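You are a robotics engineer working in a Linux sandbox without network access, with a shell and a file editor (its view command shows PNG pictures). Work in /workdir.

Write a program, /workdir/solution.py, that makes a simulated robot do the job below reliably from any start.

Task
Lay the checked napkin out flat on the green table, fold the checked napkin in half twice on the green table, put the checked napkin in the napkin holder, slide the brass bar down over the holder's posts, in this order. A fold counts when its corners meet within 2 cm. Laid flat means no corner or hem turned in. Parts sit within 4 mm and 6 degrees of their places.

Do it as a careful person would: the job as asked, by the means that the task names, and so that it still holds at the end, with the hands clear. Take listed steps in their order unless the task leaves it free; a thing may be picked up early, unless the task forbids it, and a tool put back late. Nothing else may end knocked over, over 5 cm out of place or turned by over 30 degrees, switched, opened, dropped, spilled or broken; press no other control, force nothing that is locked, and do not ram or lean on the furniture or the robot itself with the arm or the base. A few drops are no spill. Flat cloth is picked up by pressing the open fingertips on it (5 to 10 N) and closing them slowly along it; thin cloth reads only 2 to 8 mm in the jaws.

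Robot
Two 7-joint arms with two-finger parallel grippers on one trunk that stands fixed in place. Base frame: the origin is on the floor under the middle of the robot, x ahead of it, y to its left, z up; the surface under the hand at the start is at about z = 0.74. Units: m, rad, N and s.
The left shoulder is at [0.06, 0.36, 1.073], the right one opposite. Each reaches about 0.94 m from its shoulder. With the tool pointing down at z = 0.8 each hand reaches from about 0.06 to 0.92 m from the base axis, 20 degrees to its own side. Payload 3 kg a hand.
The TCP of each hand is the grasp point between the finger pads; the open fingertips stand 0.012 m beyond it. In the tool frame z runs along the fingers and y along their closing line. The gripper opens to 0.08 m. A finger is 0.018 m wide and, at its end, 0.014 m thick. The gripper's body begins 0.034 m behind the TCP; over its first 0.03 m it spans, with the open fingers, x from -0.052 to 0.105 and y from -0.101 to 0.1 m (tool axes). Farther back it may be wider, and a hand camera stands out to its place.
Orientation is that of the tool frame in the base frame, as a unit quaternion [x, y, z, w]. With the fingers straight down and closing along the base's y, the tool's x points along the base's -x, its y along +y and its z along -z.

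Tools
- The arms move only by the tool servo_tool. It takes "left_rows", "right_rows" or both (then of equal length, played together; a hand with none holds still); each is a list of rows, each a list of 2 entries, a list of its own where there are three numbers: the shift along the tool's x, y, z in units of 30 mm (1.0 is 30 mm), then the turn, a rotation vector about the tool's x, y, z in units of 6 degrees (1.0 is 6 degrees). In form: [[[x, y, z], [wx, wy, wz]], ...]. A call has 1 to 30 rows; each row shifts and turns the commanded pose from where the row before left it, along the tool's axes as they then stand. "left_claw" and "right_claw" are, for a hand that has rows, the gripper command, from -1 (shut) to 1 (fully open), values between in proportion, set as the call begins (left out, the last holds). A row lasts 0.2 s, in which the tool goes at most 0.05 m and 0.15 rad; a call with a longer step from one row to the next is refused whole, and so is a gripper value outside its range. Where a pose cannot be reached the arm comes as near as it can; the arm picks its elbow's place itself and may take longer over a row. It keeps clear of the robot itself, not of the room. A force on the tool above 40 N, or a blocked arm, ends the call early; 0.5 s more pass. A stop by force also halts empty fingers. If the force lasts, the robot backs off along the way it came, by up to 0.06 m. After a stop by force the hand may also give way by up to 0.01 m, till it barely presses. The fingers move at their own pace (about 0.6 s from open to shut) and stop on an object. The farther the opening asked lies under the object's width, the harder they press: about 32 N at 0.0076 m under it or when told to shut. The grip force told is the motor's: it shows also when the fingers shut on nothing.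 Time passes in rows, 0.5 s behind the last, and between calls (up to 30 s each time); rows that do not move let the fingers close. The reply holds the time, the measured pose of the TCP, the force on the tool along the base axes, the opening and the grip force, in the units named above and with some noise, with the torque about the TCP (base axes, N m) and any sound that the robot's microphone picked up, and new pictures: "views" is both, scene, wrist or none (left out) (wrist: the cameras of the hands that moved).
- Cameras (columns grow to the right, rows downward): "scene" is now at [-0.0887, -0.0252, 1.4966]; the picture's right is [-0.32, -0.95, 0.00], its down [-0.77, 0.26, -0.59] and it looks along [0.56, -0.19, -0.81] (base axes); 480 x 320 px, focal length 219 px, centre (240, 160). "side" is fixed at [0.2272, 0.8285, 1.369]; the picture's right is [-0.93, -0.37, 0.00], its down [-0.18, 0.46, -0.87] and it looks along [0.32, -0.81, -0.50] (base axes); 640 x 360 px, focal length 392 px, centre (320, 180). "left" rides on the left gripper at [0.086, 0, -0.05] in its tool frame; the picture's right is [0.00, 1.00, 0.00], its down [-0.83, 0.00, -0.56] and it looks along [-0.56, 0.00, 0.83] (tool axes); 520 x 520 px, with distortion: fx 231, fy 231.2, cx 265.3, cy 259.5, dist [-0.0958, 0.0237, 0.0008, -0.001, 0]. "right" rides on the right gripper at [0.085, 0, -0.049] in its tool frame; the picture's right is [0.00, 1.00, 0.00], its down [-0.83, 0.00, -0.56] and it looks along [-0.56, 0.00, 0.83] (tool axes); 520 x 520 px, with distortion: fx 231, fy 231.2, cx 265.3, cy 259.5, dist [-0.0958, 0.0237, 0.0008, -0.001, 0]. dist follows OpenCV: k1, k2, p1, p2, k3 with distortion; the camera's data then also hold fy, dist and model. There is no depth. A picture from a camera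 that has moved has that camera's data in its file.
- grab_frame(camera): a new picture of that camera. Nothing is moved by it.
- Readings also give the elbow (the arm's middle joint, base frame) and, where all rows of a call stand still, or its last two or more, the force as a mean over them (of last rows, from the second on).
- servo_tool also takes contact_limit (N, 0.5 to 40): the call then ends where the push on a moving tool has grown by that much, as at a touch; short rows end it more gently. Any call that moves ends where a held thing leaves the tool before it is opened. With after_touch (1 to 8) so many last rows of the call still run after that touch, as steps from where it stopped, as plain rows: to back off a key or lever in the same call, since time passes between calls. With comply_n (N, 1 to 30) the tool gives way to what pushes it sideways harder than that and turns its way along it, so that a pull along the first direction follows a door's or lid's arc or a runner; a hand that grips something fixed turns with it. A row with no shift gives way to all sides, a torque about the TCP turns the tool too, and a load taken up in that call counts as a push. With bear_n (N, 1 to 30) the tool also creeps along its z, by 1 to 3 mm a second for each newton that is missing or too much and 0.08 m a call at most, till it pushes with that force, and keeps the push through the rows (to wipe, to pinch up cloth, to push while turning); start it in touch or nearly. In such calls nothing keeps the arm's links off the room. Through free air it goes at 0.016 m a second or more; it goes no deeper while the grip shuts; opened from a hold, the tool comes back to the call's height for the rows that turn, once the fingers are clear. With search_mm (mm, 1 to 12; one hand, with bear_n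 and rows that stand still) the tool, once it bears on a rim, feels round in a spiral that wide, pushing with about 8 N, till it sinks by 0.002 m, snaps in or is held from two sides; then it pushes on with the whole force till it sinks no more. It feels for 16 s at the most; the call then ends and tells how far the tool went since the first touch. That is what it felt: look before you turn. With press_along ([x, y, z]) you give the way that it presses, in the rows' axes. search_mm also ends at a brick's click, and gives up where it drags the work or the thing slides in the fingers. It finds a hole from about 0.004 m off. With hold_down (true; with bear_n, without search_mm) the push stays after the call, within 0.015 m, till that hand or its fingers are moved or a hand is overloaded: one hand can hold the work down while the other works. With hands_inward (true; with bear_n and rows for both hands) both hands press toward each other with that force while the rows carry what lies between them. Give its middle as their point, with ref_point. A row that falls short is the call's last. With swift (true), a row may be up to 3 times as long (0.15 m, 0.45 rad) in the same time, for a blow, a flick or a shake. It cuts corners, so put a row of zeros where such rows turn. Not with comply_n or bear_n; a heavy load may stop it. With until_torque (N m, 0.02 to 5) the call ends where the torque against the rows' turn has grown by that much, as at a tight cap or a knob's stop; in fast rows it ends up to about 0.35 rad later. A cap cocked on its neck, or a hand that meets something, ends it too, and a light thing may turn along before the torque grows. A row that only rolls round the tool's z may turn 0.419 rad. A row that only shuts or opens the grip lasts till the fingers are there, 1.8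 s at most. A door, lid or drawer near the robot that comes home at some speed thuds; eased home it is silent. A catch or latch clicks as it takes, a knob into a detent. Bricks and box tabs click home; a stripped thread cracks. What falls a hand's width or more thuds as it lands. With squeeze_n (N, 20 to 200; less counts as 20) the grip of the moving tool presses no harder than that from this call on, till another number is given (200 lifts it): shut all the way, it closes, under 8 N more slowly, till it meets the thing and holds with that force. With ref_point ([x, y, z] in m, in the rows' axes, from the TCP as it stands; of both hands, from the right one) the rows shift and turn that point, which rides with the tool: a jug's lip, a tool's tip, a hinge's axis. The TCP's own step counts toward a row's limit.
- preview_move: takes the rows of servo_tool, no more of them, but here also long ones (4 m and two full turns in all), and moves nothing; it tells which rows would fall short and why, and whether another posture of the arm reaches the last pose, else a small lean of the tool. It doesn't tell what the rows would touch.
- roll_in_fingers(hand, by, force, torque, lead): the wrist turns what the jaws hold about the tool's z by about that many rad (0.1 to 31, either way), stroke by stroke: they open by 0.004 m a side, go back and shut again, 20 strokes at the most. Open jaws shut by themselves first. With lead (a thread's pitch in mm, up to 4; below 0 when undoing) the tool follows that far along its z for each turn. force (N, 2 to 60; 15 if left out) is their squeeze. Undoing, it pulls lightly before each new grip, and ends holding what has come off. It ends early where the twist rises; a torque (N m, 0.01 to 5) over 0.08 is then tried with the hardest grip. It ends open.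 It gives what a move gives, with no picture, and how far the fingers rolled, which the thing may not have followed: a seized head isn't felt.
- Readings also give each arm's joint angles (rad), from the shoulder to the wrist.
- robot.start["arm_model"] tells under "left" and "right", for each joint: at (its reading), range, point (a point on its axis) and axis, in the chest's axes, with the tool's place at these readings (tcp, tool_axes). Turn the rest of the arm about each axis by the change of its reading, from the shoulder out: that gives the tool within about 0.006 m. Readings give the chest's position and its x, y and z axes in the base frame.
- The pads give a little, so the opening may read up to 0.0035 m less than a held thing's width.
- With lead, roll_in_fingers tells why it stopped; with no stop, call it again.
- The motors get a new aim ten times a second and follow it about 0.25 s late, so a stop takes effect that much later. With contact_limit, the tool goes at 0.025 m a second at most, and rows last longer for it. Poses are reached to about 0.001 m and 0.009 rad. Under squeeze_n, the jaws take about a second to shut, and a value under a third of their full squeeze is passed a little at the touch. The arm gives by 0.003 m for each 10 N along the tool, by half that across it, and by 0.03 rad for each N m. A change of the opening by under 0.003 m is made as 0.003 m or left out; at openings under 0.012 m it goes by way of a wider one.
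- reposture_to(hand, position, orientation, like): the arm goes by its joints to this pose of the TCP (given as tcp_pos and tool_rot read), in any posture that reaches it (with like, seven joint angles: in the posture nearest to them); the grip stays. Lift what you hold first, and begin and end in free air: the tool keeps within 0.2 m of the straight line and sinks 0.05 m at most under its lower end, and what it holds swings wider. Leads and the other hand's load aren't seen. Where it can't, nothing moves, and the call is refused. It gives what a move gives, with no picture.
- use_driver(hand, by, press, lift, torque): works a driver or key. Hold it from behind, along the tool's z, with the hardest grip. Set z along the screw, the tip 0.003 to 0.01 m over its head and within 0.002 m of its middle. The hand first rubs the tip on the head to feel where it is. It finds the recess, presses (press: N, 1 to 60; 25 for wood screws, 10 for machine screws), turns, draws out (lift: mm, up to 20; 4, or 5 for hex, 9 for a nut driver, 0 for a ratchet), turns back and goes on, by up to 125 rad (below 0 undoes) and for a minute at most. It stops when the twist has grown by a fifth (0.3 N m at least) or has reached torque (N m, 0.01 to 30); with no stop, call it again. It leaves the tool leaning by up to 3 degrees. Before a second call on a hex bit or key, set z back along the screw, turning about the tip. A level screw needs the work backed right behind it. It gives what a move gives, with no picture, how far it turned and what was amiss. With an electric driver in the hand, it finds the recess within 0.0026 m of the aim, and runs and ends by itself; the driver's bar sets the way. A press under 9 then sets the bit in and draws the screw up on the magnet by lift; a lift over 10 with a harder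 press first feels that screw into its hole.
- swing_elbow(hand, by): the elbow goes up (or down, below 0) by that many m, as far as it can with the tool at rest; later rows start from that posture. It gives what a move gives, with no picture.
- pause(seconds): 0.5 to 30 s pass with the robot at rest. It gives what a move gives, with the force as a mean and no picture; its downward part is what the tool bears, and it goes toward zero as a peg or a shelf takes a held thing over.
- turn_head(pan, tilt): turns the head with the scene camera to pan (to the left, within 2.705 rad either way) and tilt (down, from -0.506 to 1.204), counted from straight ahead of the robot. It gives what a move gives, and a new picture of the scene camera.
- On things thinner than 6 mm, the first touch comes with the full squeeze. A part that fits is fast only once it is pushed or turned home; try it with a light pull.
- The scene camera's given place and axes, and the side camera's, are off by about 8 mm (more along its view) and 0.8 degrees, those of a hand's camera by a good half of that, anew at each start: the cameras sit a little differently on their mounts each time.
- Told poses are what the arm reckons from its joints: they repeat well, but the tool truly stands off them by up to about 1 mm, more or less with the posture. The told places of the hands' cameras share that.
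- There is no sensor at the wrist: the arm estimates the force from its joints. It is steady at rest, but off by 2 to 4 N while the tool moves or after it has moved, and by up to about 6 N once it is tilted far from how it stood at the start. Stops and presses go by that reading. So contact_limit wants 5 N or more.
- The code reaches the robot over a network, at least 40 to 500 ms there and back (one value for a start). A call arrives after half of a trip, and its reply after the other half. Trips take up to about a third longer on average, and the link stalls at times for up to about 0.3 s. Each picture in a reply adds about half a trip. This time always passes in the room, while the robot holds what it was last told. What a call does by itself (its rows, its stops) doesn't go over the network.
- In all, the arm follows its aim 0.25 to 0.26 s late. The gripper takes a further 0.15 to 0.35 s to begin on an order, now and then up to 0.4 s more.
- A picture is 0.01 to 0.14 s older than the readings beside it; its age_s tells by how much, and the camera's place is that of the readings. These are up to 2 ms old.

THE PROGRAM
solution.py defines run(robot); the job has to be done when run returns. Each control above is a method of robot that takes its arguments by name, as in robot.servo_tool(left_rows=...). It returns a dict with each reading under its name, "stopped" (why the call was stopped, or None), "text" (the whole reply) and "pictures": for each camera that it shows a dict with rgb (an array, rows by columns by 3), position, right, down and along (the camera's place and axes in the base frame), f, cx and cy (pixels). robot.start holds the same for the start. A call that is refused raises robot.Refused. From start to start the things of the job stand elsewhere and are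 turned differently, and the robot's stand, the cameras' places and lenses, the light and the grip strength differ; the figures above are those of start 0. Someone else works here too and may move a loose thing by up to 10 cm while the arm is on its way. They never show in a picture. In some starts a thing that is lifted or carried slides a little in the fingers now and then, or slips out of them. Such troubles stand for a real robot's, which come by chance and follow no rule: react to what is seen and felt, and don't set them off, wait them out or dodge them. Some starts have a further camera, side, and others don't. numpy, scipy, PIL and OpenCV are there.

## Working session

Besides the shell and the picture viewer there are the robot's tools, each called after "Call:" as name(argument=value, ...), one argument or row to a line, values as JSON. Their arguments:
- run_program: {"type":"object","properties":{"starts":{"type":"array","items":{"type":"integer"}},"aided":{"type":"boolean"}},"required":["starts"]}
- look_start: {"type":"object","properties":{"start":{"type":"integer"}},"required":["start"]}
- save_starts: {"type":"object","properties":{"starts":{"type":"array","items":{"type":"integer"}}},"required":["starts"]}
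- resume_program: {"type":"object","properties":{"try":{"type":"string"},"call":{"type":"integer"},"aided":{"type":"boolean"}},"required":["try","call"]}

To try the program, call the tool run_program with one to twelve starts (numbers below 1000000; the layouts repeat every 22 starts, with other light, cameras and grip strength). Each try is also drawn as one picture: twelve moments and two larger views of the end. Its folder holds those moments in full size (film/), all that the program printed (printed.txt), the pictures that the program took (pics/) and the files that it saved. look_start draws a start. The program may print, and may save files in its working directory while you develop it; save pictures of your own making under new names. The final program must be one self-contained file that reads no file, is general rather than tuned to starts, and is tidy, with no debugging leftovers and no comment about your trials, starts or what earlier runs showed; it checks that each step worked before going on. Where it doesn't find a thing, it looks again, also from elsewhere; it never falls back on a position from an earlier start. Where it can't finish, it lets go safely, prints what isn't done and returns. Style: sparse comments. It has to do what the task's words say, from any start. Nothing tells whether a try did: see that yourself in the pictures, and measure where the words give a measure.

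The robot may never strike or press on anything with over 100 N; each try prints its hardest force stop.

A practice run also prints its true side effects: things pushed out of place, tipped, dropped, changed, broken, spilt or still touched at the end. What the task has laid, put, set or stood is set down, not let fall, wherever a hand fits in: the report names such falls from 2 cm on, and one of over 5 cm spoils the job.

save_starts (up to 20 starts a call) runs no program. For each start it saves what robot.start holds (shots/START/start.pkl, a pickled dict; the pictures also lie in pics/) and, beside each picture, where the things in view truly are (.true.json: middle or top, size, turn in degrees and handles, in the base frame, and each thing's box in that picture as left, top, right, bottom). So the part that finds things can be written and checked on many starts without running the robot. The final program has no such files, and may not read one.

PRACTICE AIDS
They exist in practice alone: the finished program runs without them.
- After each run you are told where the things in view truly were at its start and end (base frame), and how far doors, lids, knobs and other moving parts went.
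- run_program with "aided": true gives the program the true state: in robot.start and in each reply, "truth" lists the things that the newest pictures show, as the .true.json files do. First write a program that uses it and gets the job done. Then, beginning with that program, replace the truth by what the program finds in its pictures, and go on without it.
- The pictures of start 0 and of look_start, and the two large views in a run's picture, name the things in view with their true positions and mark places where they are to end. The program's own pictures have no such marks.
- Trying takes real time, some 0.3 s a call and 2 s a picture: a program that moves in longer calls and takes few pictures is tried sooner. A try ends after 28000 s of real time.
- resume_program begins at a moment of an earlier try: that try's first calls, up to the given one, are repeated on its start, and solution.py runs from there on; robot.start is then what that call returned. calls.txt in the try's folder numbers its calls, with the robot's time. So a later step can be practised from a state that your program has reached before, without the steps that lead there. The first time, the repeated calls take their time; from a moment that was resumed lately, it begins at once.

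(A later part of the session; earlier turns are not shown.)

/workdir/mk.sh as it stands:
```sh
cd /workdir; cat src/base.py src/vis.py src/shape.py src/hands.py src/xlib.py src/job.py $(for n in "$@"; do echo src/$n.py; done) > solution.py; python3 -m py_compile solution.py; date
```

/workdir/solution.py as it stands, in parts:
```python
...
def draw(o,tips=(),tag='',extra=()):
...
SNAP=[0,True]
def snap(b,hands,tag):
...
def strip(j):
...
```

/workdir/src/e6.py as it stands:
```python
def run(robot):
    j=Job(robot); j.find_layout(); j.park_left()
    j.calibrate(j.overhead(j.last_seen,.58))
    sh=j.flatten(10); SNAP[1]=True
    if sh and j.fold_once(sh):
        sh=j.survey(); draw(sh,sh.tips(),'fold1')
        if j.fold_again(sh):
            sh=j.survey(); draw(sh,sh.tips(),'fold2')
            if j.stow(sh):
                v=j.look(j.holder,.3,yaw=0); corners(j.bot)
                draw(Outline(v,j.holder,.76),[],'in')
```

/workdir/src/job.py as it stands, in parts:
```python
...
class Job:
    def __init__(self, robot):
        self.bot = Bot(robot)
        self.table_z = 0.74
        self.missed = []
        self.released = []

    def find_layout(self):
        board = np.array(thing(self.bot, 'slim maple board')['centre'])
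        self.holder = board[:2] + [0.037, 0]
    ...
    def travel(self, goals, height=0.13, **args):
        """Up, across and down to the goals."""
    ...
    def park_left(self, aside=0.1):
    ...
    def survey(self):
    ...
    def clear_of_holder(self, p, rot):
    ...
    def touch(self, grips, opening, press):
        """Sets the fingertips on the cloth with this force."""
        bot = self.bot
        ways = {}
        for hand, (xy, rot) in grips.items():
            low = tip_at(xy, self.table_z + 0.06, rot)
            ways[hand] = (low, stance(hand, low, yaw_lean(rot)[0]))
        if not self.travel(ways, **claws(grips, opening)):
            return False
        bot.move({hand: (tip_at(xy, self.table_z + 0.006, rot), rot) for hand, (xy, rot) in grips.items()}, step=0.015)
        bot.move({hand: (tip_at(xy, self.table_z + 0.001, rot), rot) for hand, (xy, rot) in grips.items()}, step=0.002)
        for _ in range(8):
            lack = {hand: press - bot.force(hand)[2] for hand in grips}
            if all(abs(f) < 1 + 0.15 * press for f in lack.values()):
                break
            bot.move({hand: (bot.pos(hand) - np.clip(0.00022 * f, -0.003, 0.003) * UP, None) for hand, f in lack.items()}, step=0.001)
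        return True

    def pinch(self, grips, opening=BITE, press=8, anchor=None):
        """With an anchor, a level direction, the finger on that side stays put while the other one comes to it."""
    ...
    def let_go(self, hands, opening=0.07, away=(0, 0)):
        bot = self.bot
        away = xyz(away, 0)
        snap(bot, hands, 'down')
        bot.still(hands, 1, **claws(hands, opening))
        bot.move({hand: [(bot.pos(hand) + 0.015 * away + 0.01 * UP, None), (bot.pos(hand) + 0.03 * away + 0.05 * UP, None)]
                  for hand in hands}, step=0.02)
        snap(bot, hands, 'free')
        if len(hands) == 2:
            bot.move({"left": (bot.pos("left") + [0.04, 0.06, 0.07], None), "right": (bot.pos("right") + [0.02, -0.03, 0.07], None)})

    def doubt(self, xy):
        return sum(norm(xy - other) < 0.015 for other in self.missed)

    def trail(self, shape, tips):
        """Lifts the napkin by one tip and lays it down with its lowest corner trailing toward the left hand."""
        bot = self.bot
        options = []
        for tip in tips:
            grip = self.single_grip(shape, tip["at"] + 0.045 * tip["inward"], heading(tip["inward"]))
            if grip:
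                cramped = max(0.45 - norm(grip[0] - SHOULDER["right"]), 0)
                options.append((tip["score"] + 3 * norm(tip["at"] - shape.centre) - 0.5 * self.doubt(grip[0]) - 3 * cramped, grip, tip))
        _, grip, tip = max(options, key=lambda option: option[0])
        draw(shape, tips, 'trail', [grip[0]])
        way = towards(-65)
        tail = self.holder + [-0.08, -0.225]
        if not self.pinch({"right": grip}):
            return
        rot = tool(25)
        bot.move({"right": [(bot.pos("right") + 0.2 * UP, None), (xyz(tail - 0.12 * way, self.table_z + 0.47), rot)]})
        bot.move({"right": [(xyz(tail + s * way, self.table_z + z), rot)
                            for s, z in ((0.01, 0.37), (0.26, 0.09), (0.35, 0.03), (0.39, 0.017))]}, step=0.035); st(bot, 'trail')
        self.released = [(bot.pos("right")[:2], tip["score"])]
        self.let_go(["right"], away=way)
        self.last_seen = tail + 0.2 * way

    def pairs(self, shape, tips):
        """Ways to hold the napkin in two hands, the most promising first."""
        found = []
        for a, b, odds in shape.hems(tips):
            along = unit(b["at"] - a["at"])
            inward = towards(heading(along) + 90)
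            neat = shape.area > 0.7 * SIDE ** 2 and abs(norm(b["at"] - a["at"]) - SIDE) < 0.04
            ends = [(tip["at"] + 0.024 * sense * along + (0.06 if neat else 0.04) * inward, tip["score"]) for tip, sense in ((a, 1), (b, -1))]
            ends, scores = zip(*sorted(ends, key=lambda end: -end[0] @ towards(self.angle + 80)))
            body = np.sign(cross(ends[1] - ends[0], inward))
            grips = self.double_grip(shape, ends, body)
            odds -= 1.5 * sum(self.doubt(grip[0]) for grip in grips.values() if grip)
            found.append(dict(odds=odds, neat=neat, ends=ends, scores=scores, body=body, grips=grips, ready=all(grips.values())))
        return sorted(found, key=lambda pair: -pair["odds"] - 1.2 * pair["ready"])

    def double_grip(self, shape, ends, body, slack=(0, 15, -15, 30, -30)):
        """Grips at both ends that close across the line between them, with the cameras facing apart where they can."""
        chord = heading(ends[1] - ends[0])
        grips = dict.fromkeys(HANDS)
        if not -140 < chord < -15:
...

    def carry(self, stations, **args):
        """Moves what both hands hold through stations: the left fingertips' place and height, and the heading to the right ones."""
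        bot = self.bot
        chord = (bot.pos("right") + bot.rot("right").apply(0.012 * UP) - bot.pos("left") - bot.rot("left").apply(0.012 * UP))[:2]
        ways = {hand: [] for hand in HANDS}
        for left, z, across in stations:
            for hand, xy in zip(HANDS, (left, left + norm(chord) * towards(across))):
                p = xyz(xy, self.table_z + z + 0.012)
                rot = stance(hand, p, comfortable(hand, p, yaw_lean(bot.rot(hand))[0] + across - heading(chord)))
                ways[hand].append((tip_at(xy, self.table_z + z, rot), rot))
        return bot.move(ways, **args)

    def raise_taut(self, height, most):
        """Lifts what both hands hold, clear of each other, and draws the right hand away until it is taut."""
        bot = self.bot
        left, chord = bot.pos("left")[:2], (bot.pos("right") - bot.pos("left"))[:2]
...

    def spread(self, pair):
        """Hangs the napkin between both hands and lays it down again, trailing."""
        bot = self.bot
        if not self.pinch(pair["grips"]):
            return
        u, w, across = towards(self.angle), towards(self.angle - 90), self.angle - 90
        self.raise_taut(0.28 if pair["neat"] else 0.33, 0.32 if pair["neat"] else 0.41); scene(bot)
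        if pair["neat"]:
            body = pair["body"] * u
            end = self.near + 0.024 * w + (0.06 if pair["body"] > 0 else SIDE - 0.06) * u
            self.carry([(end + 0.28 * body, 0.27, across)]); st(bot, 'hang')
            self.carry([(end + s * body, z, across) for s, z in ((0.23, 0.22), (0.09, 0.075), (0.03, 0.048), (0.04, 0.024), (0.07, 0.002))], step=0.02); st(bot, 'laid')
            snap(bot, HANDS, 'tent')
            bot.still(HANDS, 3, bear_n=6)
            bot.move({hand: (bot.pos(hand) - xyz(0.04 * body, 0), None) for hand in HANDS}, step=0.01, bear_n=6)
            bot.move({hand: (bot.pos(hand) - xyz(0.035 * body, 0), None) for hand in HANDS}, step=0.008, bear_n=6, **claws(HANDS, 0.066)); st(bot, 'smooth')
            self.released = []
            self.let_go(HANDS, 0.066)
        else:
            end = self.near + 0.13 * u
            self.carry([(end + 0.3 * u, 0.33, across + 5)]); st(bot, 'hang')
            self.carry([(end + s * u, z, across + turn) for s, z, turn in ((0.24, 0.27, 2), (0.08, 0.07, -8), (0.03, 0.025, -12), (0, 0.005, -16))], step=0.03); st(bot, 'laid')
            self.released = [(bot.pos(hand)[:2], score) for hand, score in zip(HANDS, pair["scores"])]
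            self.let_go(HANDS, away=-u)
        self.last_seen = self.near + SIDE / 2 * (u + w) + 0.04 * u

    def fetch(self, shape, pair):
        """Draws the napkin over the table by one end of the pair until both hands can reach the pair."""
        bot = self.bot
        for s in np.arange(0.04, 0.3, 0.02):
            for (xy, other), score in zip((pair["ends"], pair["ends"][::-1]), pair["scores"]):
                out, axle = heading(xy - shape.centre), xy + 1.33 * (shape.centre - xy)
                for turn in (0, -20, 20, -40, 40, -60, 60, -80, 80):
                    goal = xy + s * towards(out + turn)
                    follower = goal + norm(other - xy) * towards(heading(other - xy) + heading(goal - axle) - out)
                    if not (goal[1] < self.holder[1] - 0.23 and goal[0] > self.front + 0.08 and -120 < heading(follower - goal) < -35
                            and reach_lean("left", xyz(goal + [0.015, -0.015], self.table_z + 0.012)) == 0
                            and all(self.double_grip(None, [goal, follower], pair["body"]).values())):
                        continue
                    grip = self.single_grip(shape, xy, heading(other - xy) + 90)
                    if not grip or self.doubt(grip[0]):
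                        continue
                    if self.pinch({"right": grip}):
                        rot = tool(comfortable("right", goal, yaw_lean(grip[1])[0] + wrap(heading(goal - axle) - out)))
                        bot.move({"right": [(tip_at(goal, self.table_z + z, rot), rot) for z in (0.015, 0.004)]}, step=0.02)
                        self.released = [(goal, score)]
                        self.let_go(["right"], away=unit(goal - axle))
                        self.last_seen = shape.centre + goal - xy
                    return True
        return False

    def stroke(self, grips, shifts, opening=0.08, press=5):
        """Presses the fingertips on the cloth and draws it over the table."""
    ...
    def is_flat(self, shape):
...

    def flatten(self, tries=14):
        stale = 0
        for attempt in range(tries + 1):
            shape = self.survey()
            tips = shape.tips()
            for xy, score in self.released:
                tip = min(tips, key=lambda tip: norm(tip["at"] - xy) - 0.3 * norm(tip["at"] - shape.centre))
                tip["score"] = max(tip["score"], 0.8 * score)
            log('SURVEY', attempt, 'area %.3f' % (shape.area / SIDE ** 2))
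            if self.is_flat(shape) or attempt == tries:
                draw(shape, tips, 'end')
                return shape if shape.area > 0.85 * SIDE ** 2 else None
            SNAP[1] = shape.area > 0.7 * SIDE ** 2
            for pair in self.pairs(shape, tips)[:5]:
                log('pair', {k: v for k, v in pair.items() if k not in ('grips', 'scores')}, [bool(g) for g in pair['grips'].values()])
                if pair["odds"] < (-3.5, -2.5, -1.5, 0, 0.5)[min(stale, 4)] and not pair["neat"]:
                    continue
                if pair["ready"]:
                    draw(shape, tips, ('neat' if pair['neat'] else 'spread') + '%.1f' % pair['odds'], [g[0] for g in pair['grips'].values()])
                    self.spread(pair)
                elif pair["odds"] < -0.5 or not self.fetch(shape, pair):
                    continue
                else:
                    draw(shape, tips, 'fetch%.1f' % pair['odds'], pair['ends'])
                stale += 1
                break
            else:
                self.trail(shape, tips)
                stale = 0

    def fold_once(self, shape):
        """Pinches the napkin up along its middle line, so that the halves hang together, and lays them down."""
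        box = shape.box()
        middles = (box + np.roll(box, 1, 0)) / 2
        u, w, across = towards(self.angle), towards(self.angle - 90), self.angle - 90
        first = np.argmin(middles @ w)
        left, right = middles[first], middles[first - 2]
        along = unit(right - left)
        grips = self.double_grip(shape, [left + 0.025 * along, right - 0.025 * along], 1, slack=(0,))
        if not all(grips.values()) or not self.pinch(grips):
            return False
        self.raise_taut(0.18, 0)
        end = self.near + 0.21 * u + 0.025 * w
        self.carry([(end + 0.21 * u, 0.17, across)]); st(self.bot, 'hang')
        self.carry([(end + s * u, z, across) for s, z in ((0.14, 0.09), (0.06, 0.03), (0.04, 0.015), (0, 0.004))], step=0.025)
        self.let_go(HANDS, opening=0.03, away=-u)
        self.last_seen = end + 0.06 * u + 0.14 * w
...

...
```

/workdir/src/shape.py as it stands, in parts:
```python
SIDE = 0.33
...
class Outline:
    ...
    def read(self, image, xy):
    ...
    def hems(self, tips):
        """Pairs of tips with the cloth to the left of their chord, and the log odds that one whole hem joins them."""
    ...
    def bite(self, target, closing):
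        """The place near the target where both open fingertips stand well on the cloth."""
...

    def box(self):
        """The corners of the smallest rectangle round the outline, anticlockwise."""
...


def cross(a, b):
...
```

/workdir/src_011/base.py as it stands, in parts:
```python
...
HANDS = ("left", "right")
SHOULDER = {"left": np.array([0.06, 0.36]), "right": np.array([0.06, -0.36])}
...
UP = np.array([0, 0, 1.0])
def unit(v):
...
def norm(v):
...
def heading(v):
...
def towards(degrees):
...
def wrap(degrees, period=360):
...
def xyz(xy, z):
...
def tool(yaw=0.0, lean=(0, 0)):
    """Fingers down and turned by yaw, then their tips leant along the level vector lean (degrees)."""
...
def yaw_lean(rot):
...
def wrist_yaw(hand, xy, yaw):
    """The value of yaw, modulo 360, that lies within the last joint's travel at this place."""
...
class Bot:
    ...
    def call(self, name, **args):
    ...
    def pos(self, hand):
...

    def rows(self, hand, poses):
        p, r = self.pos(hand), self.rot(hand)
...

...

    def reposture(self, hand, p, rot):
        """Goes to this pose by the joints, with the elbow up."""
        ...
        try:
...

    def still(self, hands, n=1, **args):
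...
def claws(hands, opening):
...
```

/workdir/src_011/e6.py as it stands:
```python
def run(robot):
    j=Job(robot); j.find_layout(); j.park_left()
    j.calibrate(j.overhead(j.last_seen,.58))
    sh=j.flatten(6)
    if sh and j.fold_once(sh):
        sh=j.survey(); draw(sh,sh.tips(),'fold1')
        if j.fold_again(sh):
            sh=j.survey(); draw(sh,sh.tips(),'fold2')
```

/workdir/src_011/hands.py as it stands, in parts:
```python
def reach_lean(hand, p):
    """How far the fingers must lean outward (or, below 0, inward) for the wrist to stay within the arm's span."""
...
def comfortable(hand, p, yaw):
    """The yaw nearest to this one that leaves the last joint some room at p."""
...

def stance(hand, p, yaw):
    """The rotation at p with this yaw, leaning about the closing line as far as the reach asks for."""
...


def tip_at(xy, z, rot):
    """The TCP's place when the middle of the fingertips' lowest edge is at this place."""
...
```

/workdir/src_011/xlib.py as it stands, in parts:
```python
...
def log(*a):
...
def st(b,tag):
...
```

View /workdir/v/b.png

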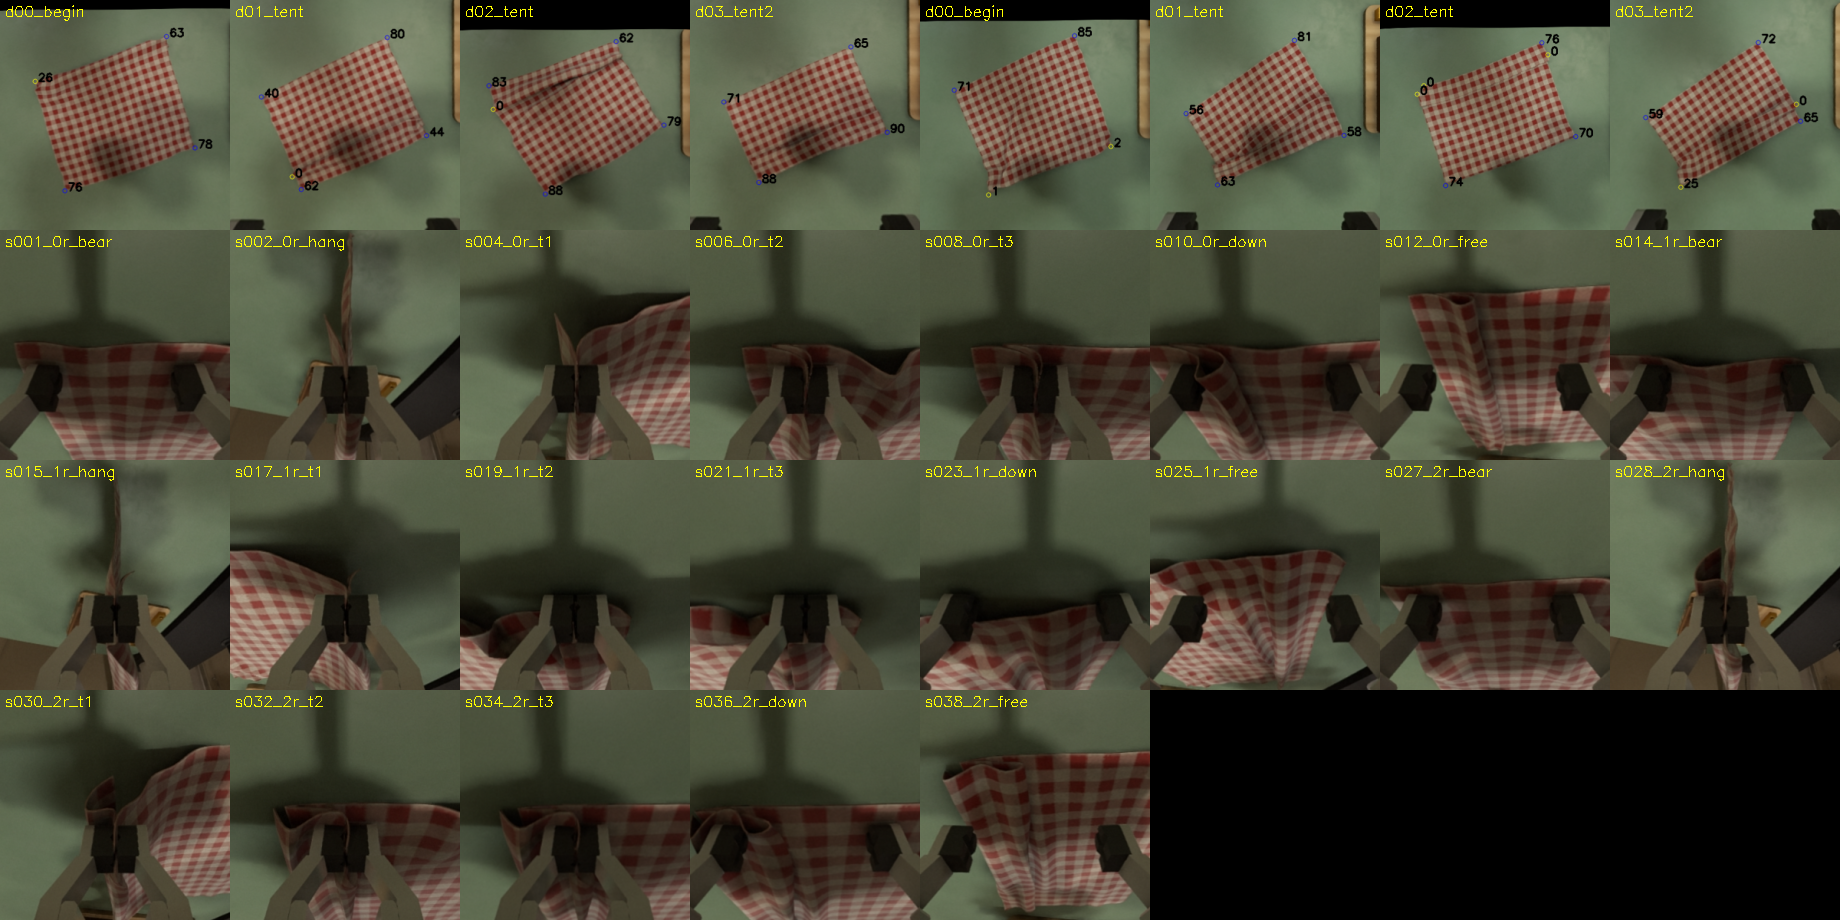

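```bash
cd /workdir; ls runs/017_start18/pics | grep png | tr '\n' ' '; ls runs/017_start18/film; ls runs/013_start20 runs/014_start18 runs/015_start18 | tr '\n' ' '
```

```text
154_right.png 155_scene.png 157_right.png 159_right.png 162_right.png 172_left.png 173_right.png 179_right.png 183_left.png 184_right.png 186_left.png 187_right.png 190_left.png 191_right.png 193_left.png 194_right.png 197_left.png 198_right.png 203_right.png 212_left.png 213_right.png 219_right.png 223_left.png 224_right.png 226_left.png 227_right.png 230_left.png 231_right.png 233_left.png 234_right.png 237_left.png 238_right.png 243_right.png 249_left.png 250_right.png 257_right.png 260_left.png 261_right.png 263_left.png 264_right.png 267_left.png 268_right.png 270_left.png 272_right.png 275_left.png 276_right.png 280_right.png 00_257s.png
01_258s.png
02_272s.png
03_286s.png
04_306s.png
05_326s.png
06_344s.png
07_363s.png
08_386s.png
09_407s.png
10_429s.png
11_444s.png
runs/013_start20: calls.txt d00_pre.png d01_pre.png d02_flat.png d03_fold1.png d04_fold2.png film film.png h002_2.png h008_3.png log.txt pics printed.txt s000_2l_bear.png s001_2r_bear.png s003_2l_down.png s004_2r_down.png s005_2l_free.png s006_2r_free.png s007_3r_bear.png s009_3r_down.png s010_3r_free.png solution.py  runs/014_start18: calls.txt d00_strip.png d01_strip.png d02_strip.png film film.png log.txt pics printed.txt s000_0r_edgeFbear.png s001_0r_edgeFmid.png s002_0r_edgeFshut.png s003_0r_edgeFlift.png s004_0r_edgeFfree.png s005_0r_edgebear.png s006_0r_edgeshut.png s007_0r_edgelift.png s008_0r_edgefree.png s009_1r_hardbear.png s010_1r_hardshut.png s011_1r_hardlift.png s012_1r_hardfree.png solution.py  runs/015_start18: calls.txt d00_strip.png d01_strip.png d02_in.png film film.png h001_0.png h006_1.png log.txt pics printed.txt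 s000_0r_bear.png s002_0r_down.png s003_0r_free.png s004_1r_bear.png s005_1r_held.png s007_1r_over.png s008_1r_down.png s009_1r_free.png s010_2r_down.png s011_2r_free.png solution.py 
```

```bash
cd /workdir; d=runs/017_start18/pics; python3 mo.py v/b.png 4 470 $d/179_right.png $d/203_right.png $d/219_right.png $d/243_right.png $d/226_left.png $d/227_right.png $d/237_left.png $d/238_right.png
```

```text
(no output)
```

View /workdir/v/b.png

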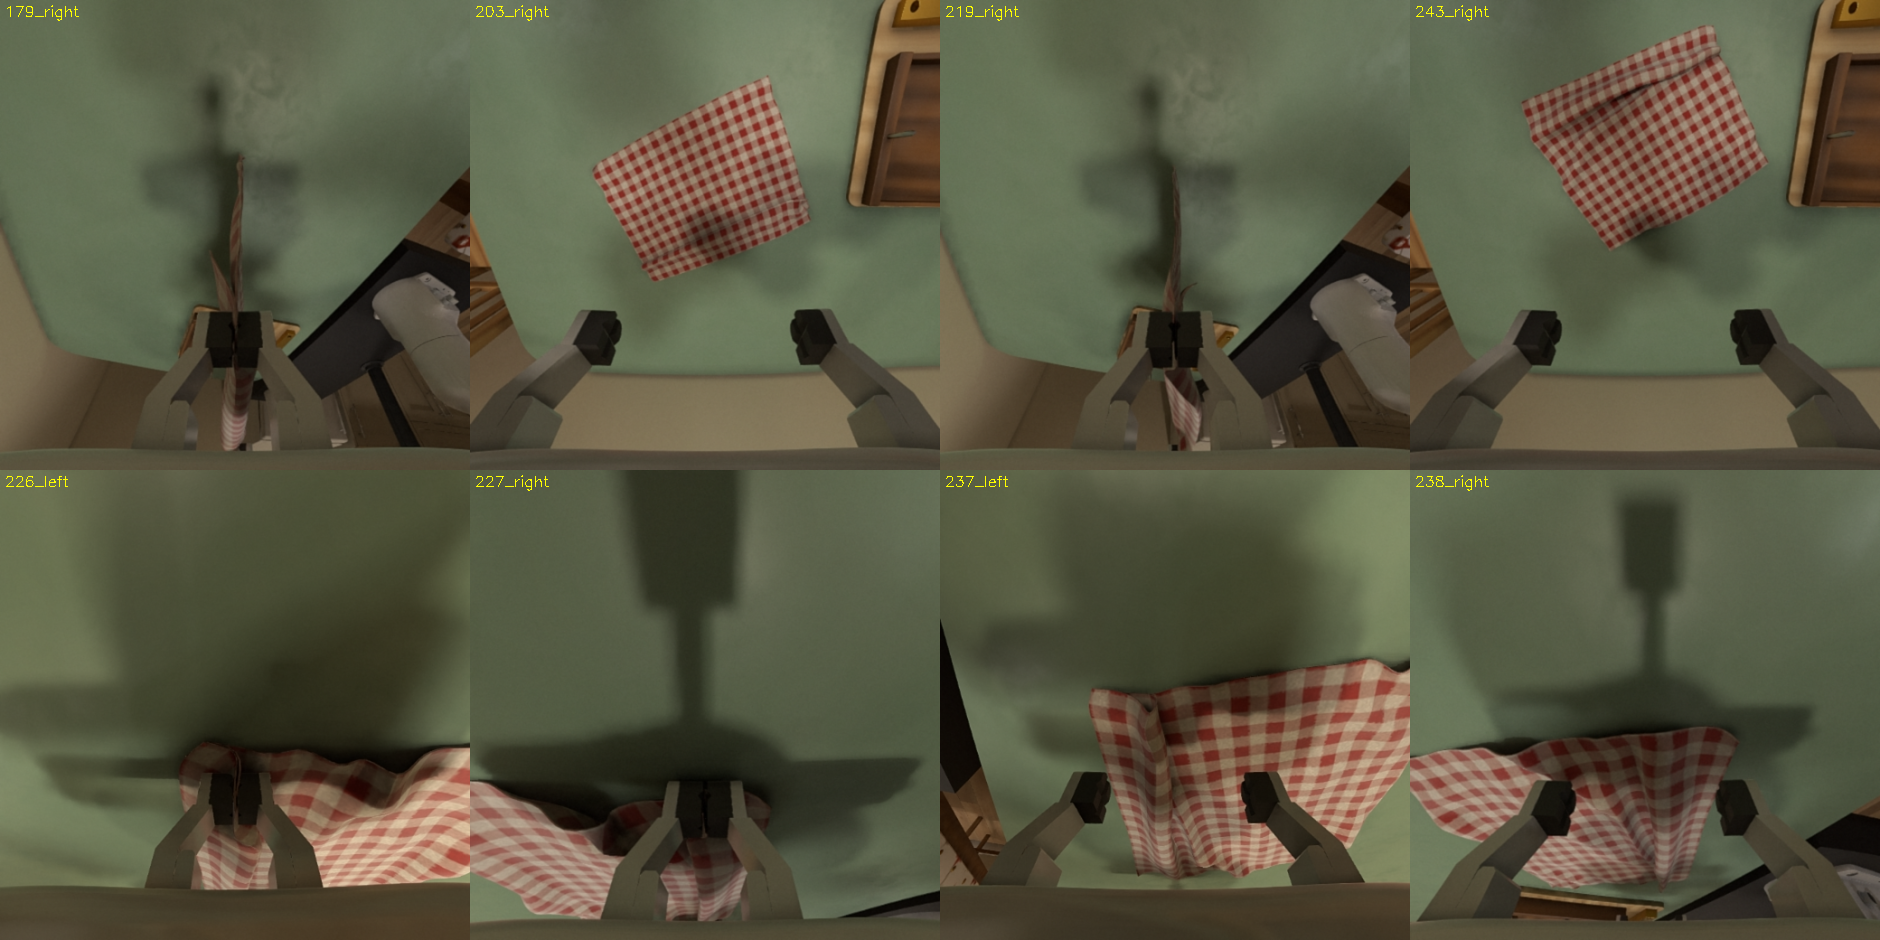

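```bash
cd /workdir; cat > src/e11.py <<'EOF'
def long_rows(b,hand,poses):
    p,r=b.pos(hand),b.rot(hand); rows=[]
    for q,s in poses:
        rows.append([(r.inv().apply(q-p)/.03).tolist(),((r.inv()*s).as_rotvec()/np.radians(6)).tolist()]); p,r=q,s
    return rows
def run(robot):
    j=Job(robot); b=j.bot; j.find_layout(); j.park_left()
    L=np.array([.42,-.3]); 
    j.travel({'left':(xyz(L+[0,.05],.9),tool(-70)),'right':(xyz(L+[.1,-.35],.9),tool(110))})
    st(b,'base'); first=0
    for L in ([.33,-.3],[.45,-.3],[.55,-.26]):
      L=np.array(L)
      for lean in (0,15):
        out=[]
        for h in (-150,-130,-110,-90,-70,-55,-40,-25):
            best=None
            for sep in (.36,.30,.26,.23,.20,.17,.14):
                R=L+sep*towards(h)
                if R[0]<.25: continue
                ways={}
                for hand,p,yaw,s in (('left',L,h,1),('right',R,h+180,-1)):
                    y=comfortable(hand,p,yaw)
                    if abs(wrap(y-yaw))>5: y=comfortable(hand,p,yaw+180)
                    rl=reach_lean(hand,xyz(p,.752)) or 0
                    rot=tool(y,s*towards(h)*max(lean,rl if s>0 else 0))
                    y0=wrist_yaw(hand,b.pos(hand),yaw_lean(b.rot(hand))[0]); y1=wrist_yaw(hand,p,y)
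                    ways[hand+'_rows']=long_rows(b,hand,[((b.pos(hand)+xyz(p,.9))/2,tool((y0+y1)/2)),(xyz(p,.87),rot),(xyz(p,.76),rot)])
                try: r=robot.preview_move(**ways)
                except robot.Refused as e: log('ref',e); continue
                if first<1 or ('short' in r['text'] and first<5): log(list(r.keys()),r['text']); first+=1
                log('P',L,lean,h,sep,r['text'][:230].replace('\n',' / '))
EOF
sh mk.sh e11
```

```text
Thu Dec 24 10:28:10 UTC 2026
```

Call:
run_program(
  starts=[18],
  aided=true,
)

```text
start 18: the program ran to its end; ended at 93 s after 294 calls; force stops 0; side effects: none; picture: runs/019_start18/film.png
truly, at the start (base frame, m): checked napkin middle [0.545, -0.715, 0.764], its own corners [[0.604, -0.633, 0.741], [0.605, -0.749, 0.742], [0.565, -0.757, 0.748], [0.413, -0.642, 0.741]], 27% lying open; green table top [0.596, -0.3, 0.74], turned -90.0 degrees; napkin holder top [0.442, -0.02, 0.756], turned -90.0 degrees; brass bar middle [0.277, -0.02, 0.757], turned -90.0 degrees; napkin holder middle [0.442, -0.02, 0.784], turned -90.0 degrees; slim maple board middle [0.405, -0.02, 0.745], turned -90.0 degrees
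truly, at the end (base frame, m): checked napkin middle [0.545, -0.715, 0.764], its own corners [[0.604, -0.633, 0.741], [0.605, -0.749, 0.742], [0.565, -0.757, 0.748], [0.413, -0.642, 0.741]], 27% lying open; green table top [0.596, -0.3, 0.74], turned -90.0 degrees; napkin holder top [0.442, -0.02, 0.756], turned -90.0 degrees; brass bar middle [0.277, -0.02, 0.757], turned -90.0 degrees; napkin holder middle [0.442, -0.02, 0.784], turned -90.0 degrees; slim maple board middle [0.405, -0.02, 0.745], turned -90.0 degrees
```

```bash
cd /workdir; d=$(ls -d runs/* | tail -1); grep -v '^P' $d/log.txt | cut -c1-700 | head -20; grep '^P' $d/log.txt | cut -d' ' -f7- | sed 's/[0-9.]\+/N/g' | sort | uniq -c | sort -rn | head -12
```

```text
base t8 | l [ 0.42  -0.25   0.899] Fz-0.4 g0.08 0.1 q3,7=0.0,-0.2 | r [ 0.52 -0.65  0.9 ] Fz0.2 g0.08 0.1 q3,7=-0.2,-2.6
['stopped', 'text', 'right hand would fall short', 'truth', 'pictures'] right hand would fall short: row 2, 3 (row 2: the arm would meet the robot's body; short by 0.032 m and 0.07 rad; another posture of the arm reaches the last pose)
['stopped', 'text', 'right hand would fall short', 'truth', 'pictures'] right hand would fall short: row 2, 3 (row 2: the arm would meet the robot's body; short by 0.039 m and 0.087 rad; another posture of the arm reaches the last pose)
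['stopped', 'text', 'right hand would fall short', 'truth', 'pictures'] right hand would fall short: row 2, 3 (row 2: the arm would meet the robot's body; short by 0.045 m and 0.105 rad; another posture of the arm reaches the last pose)
['stopped', 'text', 'right hand would fall short', 'truth', 'pictures'] right hand would fall short: row 2, 3 (row 2: the arm would meet the robot's body; short by 0.047 m and 0.105 rad; another posture of the arm reaches the last pose)
['stopped', 'text', 'right hand would fall short', 'truth', 'pictures'] right hand would fall short: row 3 (row 3: joint 4 at its end (1 is at the shoulder); short by 0.049 m and 0.0 rad; another posture of the arm reaches the last pose)
    139 -N N every row is in reach
     95 N every row is in reach
     18 -N N left hand would fall short: row N (row N: the arm would meet the other arm; short by N m and N rad; another posture of the arm reaches the last pose)
     11 -N N right hand would fall short: row N, N (row N: the arm would meet the robot's body; short by N m and N rad; another posture of the arm reaches the last pose)
      6 -N N right hand would fall short: row N, N (row N: joint N at its end (N is at the shoulder); short by N m and N rad; another posture of the arm reaches the last pose)
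      5 N left hand would fall short: row N (row N: the arm would meet the other arm; short by N m and N rad; another posture of the arm reaches the last pose)
      3 N right hand would fall short: row N, N (row N: joint N at its end (N is at the shoulder); short by N m and N rad; another posture of the arm reaches the last pose)
      2 N right hand would fall short: row N, N (row N: the arm is stretched; short by N m and N rad; no clear posture reaches the last pose from here; it does with the tool turned by [N, -N, -N] rad about the base axes)
      2 N right hand would fall short: row N, N (row N: the arm is stretched; short by N m and N rad; no clear posture reaches the last pose from here)
      2 N right hand would fall short: row N (row N: joint N at its end (N is at the shoulder); short by N m and N rad; another posture of the arm reaches the last pose)
      2 -N N right hand would fall short: row N (row N: the arm would meet the robot's body; short by N m and N rad; another posture of the arm reaches the last pose)
      2 -N N right hand would fall short: row N (row N: joint N at its end (N is at the shoulder); short by N m and N rad; another posture of the arm reaches the last pose)
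```

```bash
cd /workdir; python3 - <<'EOF'
import re,collections
T=collections.OrderedDict()
for l in open('runs/019_start18/log.txt'):
    m=re.match(r'P (\[.*?\]) (\d+) (-\d+) ([\d.]+) (.*)',l)
    if m:
        t=m[5]; c='.' if 'every' in t else 'X' if 'other arm' in t else 'b' if 'body' in t else 'j' if 'joint' in t else 's'
        T.setdefault((m[1],m[2]),collections.OrderedDict()).setdefault(m[3],[]).append(c)
print('sep .36 .30 .26 .23 .20 .17 .14')
for k,v in T.items(): print(k,'  '.join(h+':'+''.join(c) for h,c in v.items()))
EOF
```

```text
sep .36 .30 .26 .23 .20 .17 .14
('[ 0.33 -0.3 ]', '0') -110:bbbb  -90:.....jb  -70:....XXX  -55:....X.X  -40:.....XX  -25:....XXX
('[ 0.33 -0.3 ]', '15') -110:.Xjj  -90:.......  -70:.......  -55:.......  -40:.......  -25:.......
('[ 0.45 -0.3 ]', '0') -150:bbbb  -130:bbbbj.  -110:.......  -90:......X  -70:.....X.  -55:....X.X  -40:....XXX  -25:...XXXX
('[ 0.45 -0.3 ]', '15') -150:jjjj  -130:......  -110:.......  -90:.......  -70:.......  -55:.......  -40:.......  -25:.......
('[ 0.55 -0.26]', '0') -150:j.j...  -130:.......  -110:.......  -90:.......  -70:......X  -55:.....XX  -40:.......  -25:s.....X
('[ 0.55 -0.26]', '15') -150:jjj.XX  -130:.......  -110:.......  -90:.......  -70:.......  -55:.......  -40:s......  -25:ss.....
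```

```bash
cd /workdir; cp -r src src_016; python3 - <<'EOF'
import re
s=open('src/base.py').read()
a=s.index('    def rows(self'); b=s.index('    def reposture')
s=s[:a]+'''    def rows(self, hand, poses, scale=1):
        p, r = self.pos(hand), self.rot(hand)
        rows = []
        for q, s in poses:
            shift, turn = r.inv().apply(q - p), (r.inv() * s).as_rotvec()
            shift *= min(1, 0.0495 * scale / max(norm(shift), 1e-9))
            turn *= min(1, 0.148 * scale / max(norm(turn), 1e-9))
            rows.append([(shift / 0.03).tolist(), (turn / np.radians(6)).tolist()])
            p, r = p + r.apply(shift), r * Rot.from_rotvec(turn)
        return rows

    def paths(self, goals, step, turn):
        """Poses, equally many for each hand, through its list of (position, rotation), where None keeps what was."""
        legs = {}
        for hand, way in goals.items():
            p, r = self.pos(hand), self.rot(hand)
            legs[hand] = []
            for q, s in way if isinstance(way, list) else [way]:
                q, s = p if q is None else np.array(q, float), r if s is None else s
                (yaw0, lean0), (yaw1, lean1) = yaw_lean(r), yaw_lean(s)
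                spin = wrist_yaw(hand, q, yaw1) - wrist_yaw(hand, p, yaw0)
                legs[hand].append((np.r_[p, yaw0, lean0], np.r_[q - p, spin, lean1 - lean0]))
                p, r = q, s
        paths = {hand: [] for hand in goals}
        for leg in zip(*legs.values()):
            n = int(np.ceil(max(max(norm(d[:3]) / step, norm(d[3:]) / turn, 1) for _, d in leg)))
            for hand, (a, d) in zip(goals, leg):
                paths[hand] += [(v[:3], tool(v[3], v[4:])) for v in a + np.outer(np.arange(1, n + 1) / n, d)]
        return paths

    def move(self, goals, step=0.045, turn=8.0, **args):
        """Tells whether all hands arrived."""
        paths = self.paths(goals, step, turn)
        for i in range(0, max(map(len, paths.values())), 30):
            reply = self.call("servo_tool", **{h + "_rows": self.rows(h, p[i:i + 30]) for h, p in paths.items()}, **args)
            if reply["stopped"] or any(norm(self.pos(h) - p[i:i + 30][-1][0]) > 0.015 for h, p in paths.items()):
                return False
        return True

    def can(self, goals):
        """Tells, without moving, whether all hands would arrive."""
        rows = {hand + "_rows": self.rows(hand, path[:30], 20) for hand, path in self.paths(goals, 0.15, 30).items()}
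        try:
            reply = self.robot.preview_move(**rows)
        except self.robot.Refused:
            return False
        if "fall short" in reply["text"]: log('   PREVIEW', reply["text"][:200])
        return "fall short" not in reply["text"]

'''+s[b:]
open('src/base.py','w').write(s)

s=open('src/hands.py').read()
a=s.index('def stance'); b=s.index('def tip_at')
s=s[:a]+'''def stance(hand, p, yaw, partner=None):
    """The rotation at p with this yaw, leaning about the closing line for reach, and toward a partner hand's place."""
    out = unit(p[:2] - SHOULDER[hand])
    lean = reach_lean(hand, p)
    lean = 45 if lean is None else lean
    share = out @ towards(yaw)
    if abs(share) < 0.6 and lean:
        return tool(yaw, out * lean)
    lean = np.clip(lean / share, -45, 45) if lean else 0
    if partner is not None:
        sense = np.sign((partner[:2] - p[:2]) @ towards(yaw))
        lean = lean if sense * lean < 0 else sense * max(sense * lean, 14)
    return tool(yaw, towards(yaw) * lean)


'''+s[b:]
open('src/hands.py','w').write(s)

s=open('src/job.py').read()
def sub(name,new):
    global s
    a=s.index('    def %s('%name); m=re.search(r'\n    def ',s[a+5:]); b=a+5+m.start()+1 if m else len(s)
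    s=s[:a]+new.strip('\n')+('\n\n' if new.strip() else '')+s[b:]
s=s.replace("        self.released = []\n\n    def find_layout","        self.released = []\n        self.trailing = None\n\n    def find_layout")
sub('travel','''
    def arcs(self, goals, height=0.13):
        """Up, across and down to the goals."""
        ways = {}
        for hand, (p, rot) in goals.items():
            here = self.bot.pos(hand)
            top = self.table_z + height
            ways[hand] = [(xyz(here, max(here[2], top)), None), (xyz(p, max(p[2], top)), rot), (p, rot)]
        return ways

    def travel(self, goals, **args):
        if len(goals) == 2 and not self.bot.can(self.arcs(goals)):
            return all(self.bot.can(self.arcs({hand: goals[hand]})) and self.travel({hand: goals[hand]}, **{k: v for k, v in args.items() if k.startswith(hand)})
                       for hand in ("right", "left"))
        return self.bot.move(self.arcs(goals), **args)
''')
sub('grip','''
    def grip(self, hand, xy, yaw, partner=None):
        """The fingertips' place and the rotation for a pinch on the table, or None if the hand can't get there."""
        p = xyz(xy, self.table_z + 0.012)
        lean = reach_lean(hand, p)
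        if lean is None or lean > 27 or xy[0] < self.front + 0.02:
            return None
        rot = stance(hand, p, yaw, partner)
        if abs(rot.apply([0, 1, 0])[2]) > 0.03 or norm(yaw_lean(rot)[1]) > 29 or not self.clear_of_holder(p, rot):
            return None
        return np.array(xy), rot
''')
s=s.replace("ways[hand] = (low, stance(hand, low, yaw_lean(rot)[0]))","ways[hand] = (low, rot)")
sub('pairs','''
    def pairs(self, shape, tips):
        """Ways to hold the napkin in two hands, the most promising first."""
        found = []
        for a, b, odds in shape.hems(tips):
            along = unit(b["at"] - a["at"])
            inward = towards(heading(along) + 90)
            if self.trailing is not None:
                odds -= (1.5 if shape.area > 0.6 * SIDE ** 2 else 0.5) * (inward @ self.trailing)
            neat = (shape.area > 0.62 * SIDE ** 2 and abs(norm(b["at"] - a["at"]) - SIDE) < 0.035 and odds > 0
                    and inward @ towards(self.angle) > 0.5)
            ends = [(tip["at"] + 0.024 * sense * along + (0.064 if neat else 0.04) * inward, tip["score"]) for tip, sense in ((a, 1), (b, -1))]
            ends, scores = zip(*sorted(ends, key=lambda end: -end[0] @ towards(self.angle + 80)))
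            body = np.sign(cross(ends[1] - ends[0], inward))
            grips = self.double_grip(shape, ends)
            odds -= 1.5 * sum(self.doubt(grip[0]) for grip in grips.values() if grip)
            found.append(dict(odds=odds, neat=neat, ends=ends, scores=scores, body=body, grips=grips, ready=all(grips.values())))
        return sorted(found, key=lambda pair: -pair["odds"] - 1.2 * pair["ready"])
''')
sub('double_grip','''
    def double_grip(self, shape, ends, slack=(0, 15, -15, 30, -30)):
        """Grips at both ends that close across the line between them, with the cameras facing apart where they can."""
        chord = heading(ends[1] - ends[0])
        grips = dict.fromkeys(HANDS)
        for hand, end, other, yaws in zip(HANDS, ends, ends[::-1], ((chord, chord - 180), (chord + 180, chord))):
            for yaw in (comfortable(hand, end, yaw + off) for off in slack for yaw in yaws):
                if not grips[hand] and abs(wrap(yaw - chord, 180)) < max(slack) + 5 and self.grip(hand, end, yaw, other):
                    grips[hand] = self.grip(hand, shape.bite(end, yaw + 90) if shape else end, yaw, other)
        if not -135 < chord < -20 or (all(grips.values()) and norm(grips["left"][0] - grips["right"][0]) < 0.17):
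            return dict.fromkeys(HANDS)
        return grips
''')
sub('carry','''
    def carry(self, stations, **args):
        """Moves what both hands hold through stations: the left fingertips' place and height, and the heading to the right ones."""
        bot = self.bot
        chord = (bot.pos("right") + bot.rot("right").apply(0.012 * UP) - bot.pos("left") - bot.rot("left").apply(0.012 * UP))[:2]
        ways = {hand: [] for hand in HANDS}
        for left, z, across in stations:
            ends = (left, left + norm(chord) * towards(across))
            for hand, xy, other in zip(HANDS, ends, ends[::-1]):
                p = xyz(xy, self.table_z + z + 0.012)
                yaw = yaw_lean(bot.rot(hand))[0] + across - heading(chord)
                rot = stance(hand, p, comfortable(hand, p, yaw), other)
                ways[hand].append((tip_at(xy, self.table_z + z, rot), rot))
        return bot.move(ways, **args)
''')
sub('spread','''
    def spread(self, pair):
        """Hangs the napkin between both hands and lays it down again, with the hem that they hold leading."""
        bot = self.bot
        if not self.pinch(pair["grips"]):
            return
        u, w, across = towards(self.angle), towards(self.angle - 90), self.angle - 90
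        start = self.near + 0.024 * w
        self.raise_taut(0.28 if pair["neat"] else 0.34, 0.32 if pair["neat"] else 0.41)
        if pair["neat"]:
            self.carry([(start + 0.4 * u, 0.265, across)]); st(bot, 'hang')
            self.carry([(start + s * u, z, across) for s, z in ((0.36, 0.22), (0.22, 0.075), (0.165, 0.052), (0.175, 0.027), (0.205, 0.002))], step=0.02); st(bot, 'laid')
            self.smooth_out(-u)
            self.released = []
        else:
            stations = (((0.37, 0.33), (0.31, 0.27), (0.12, 0.07), (0.07, 0.025), (0.04, 0.005)) if pair["body"] > 0 else
                        ((0.03, 0.33), (0.04, 0.28), (0.21, 0.07), (0.26, 0.025), (0.29, 0.005)))
            stations = [(start + s * u, z, across) for s, z in stations]
            self.carry(stations[:1]); st(bot, 'hang')
            self.carry(stations[1:], step=0.03); st(bot, 'laid')
            self.released = [(bot.pos(hand)[:2], score) for hand, score in zip(HANDS, pair["scores"])]
            self.let_go(HANDS, away=-pair["body"] * u)
        self.trailing = pair["body"] * u
        self.last_seen = self.near + SIDE / 2 * (u + w)

    def smooth_out(self, way):
        """Lets go of the pleats with the fingertips pressed on the hem, and draws the hem on so that they open."""
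        bot = self.bot
        way = xyz(way, 0)
        bot.still(HANDS, 3, bear_n=6); snap(bot, HANDS, 't2')
        bot.move({hand: (bot.pos(hand) + 0.07 * way, None) for hand in HANDS}, step=0.0125, bear_n=6); snap(bot, HANDS, 't3')
        bot.move({hand: (bot.pos(hand) + 0.03 * way, None) for hand in HANDS}, step=0.008, bear_n=6, **claws(HANDS, 0.06)); snap(bot, HANDS, 't4')
        tilt = Rot.from_rotvec(np.radians(5) * np.cross(UP, way))
        bot.move({hand: [(bot.pos(hand) + s * way + 0.0032 * UP, tilt * bot.rot(hand)) for s in (0.005, 0.05)] for hand in HANDS},
                 step=0.01, bear_n=6); st(bot, 'smooth')
        self.let_go(HANDS, 0.06)

    def stretch(self, shape):
        """Presses on opposite corners and draws them apart, along both diagonals."""
        bot = self.bot
        u, w = towards(self.angle), towards(self.angle - 90)
        box = shape.box()
        for way in (w + u, w - u):
            first = np.argmin(box @ way)
            along = unit(box[first - 2] - box[first])
            ends = [shape.inside(box[first], along, 0.016), shape.inside(box[first - 2], -along, 0.016)]
            grips = self.double_grip(None, ends)
            log('   stretch', ends, [bool(g) for g in grips.values()])
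            if all(grips.values()):
                lack = np.clip(SIDE * 2 ** 0.5 - 0.045 - norm(ends[1] - ends[0]), 0, 0.07)
                self.stroke(grips, {"left": -along * (lack / 2 + 0.006), "right": along * (lack / 2 + 0.006)}, opening=0.004)
        self.part()
''')
s=s.replace('''        if len(hands) == 2:
            bot.move({"left": (bot.pos("left") + [0.04, 0.06, 0.07], None), "right": (bot.pos("right") + [0.02, -0.03, 0.07], None)})
''','''        if len(hands) == 2:
            self.part()

    def part(self):
        bot = self.bot
        bot.move({"left": (bot.pos("left") + [0.02, 0.06, 0.07], None), "right": (bot.pos("right") + [0.02, -0.03, 0.07], None)})
''')
s=s.replace('all(self.double_grip(None, [goal, follower], pair["body"]).values())','all(self.double_grip(None, [goal, follower]).values())')
s=s.replace("right - 0.025 * along], 1, slack=(0,))","right - 0.025 * along], slack=(0,))")
s=s.replace('''        self.released = [(bot.pos("right")[:2], tip["score"])]
''','''        self.released, self.trailing = [(bot.pos("right")[:2], tip["score"])], None
''')
s=s.replace("self.released = [(goal, score)]","self.released, self.trailing = [(goal, score)], None")
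s=s.replace('''        for hand, (xy, rot) in grips.items():
            low''','''        for hand, (xy, rot) in grips.items():
            low''')
sub('flatten','''
    def flatten(self, tries=14):
        stale, last = 0, None
        for attempt in range(tries + 1):
            shape = self.survey()
            tips = shape.tips()
            for xy, score in self.released:
                tip = min(tips, key=lambda tip: norm(tip["at"] - xy) - 0.3 * norm(tip["at"] - shape.centre))
                tip["score"] = max(tip["score"], 0.8 * score)
            share = shape.area / SIDE ** 2
            log('SURVEY', attempt, 'area %.3f' % share)
            if self.is_flat(shape) or attempt == tries:
                draw(shape, tips, 'end')
                return shape if share > 0.88 else None
            SNAP[1] = share > 0.62
            if last == "neat" and share > 0.8:
                draw(shape, tips, 'stretch')
                self.stretch(shape)
                last = "stretch"
                continue
            last = None
            least = (-3.5, -2.5, -1.5, 0, 0.5)[min(stale, 4)] if share < 0.55 else -3 if stale < 8 else 1
            for pair in self.pairs(shape, tips)[:5]:
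                log('pair', {k: v for k, v in pair.items() if k not in ('grips', 'scores')}, [bool(g) for g in pair['grips'].values()])
                if pair["odds"] < least:
                    continue
                if pair["ready"]:
                    draw(shape, tips, ('neat' if pair['neat'] else 'near' if pair['body'] > 0 else 'far') + '%.1f' % pair['odds'], [g[0] for g in pair['grips'].values()])
                    SNAP[1] = pair['neat']
                    self.spread(pair)
                    last = "neat" if pair["neat"] else None
                elif pair["odds"] < -0.5 or not self.fetch(shape, pair):
                    continue
                else:
                    draw(shape, tips, 'fetch%.1f' % pair['odds'], pair['ends'])
                stale += 1
                break
            else:
                self.trail(shape, tips)
                stale = 0
''')
open('src/job.py','w').write(s)

s=open('src/shape.py').read()
s=s.replace('''    def box(self):''','''    def inside(self, start, way, depth):
        """The first place on a ray that lies this deep within the outline."""
        ray = start + np.outer(np.arange(0, 0.15, 0.001), way)
        return ray[np.argmax(self.read(self.depth, ray) >= depth)]

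    def box(self):''')
open('src/shape.py','w').write(s)
EOF
sed -i 's/flatten(10)/flatten(11)/' src/e6.py; sh mk.sh e6; python3 - <<'EOF'
import sys; sys.path.insert(0,'/workdir')
import os; os.chdir('/tmp')
from solution import *
way=np.array([-1.,0,0]); t=Rot.from_rotvec(np.radians(5)*np.cross(UP,way)); print(t.apply(way*.037))
EOF
```

```text
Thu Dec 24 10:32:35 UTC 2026
[-0.037  0.    -0.003]
```

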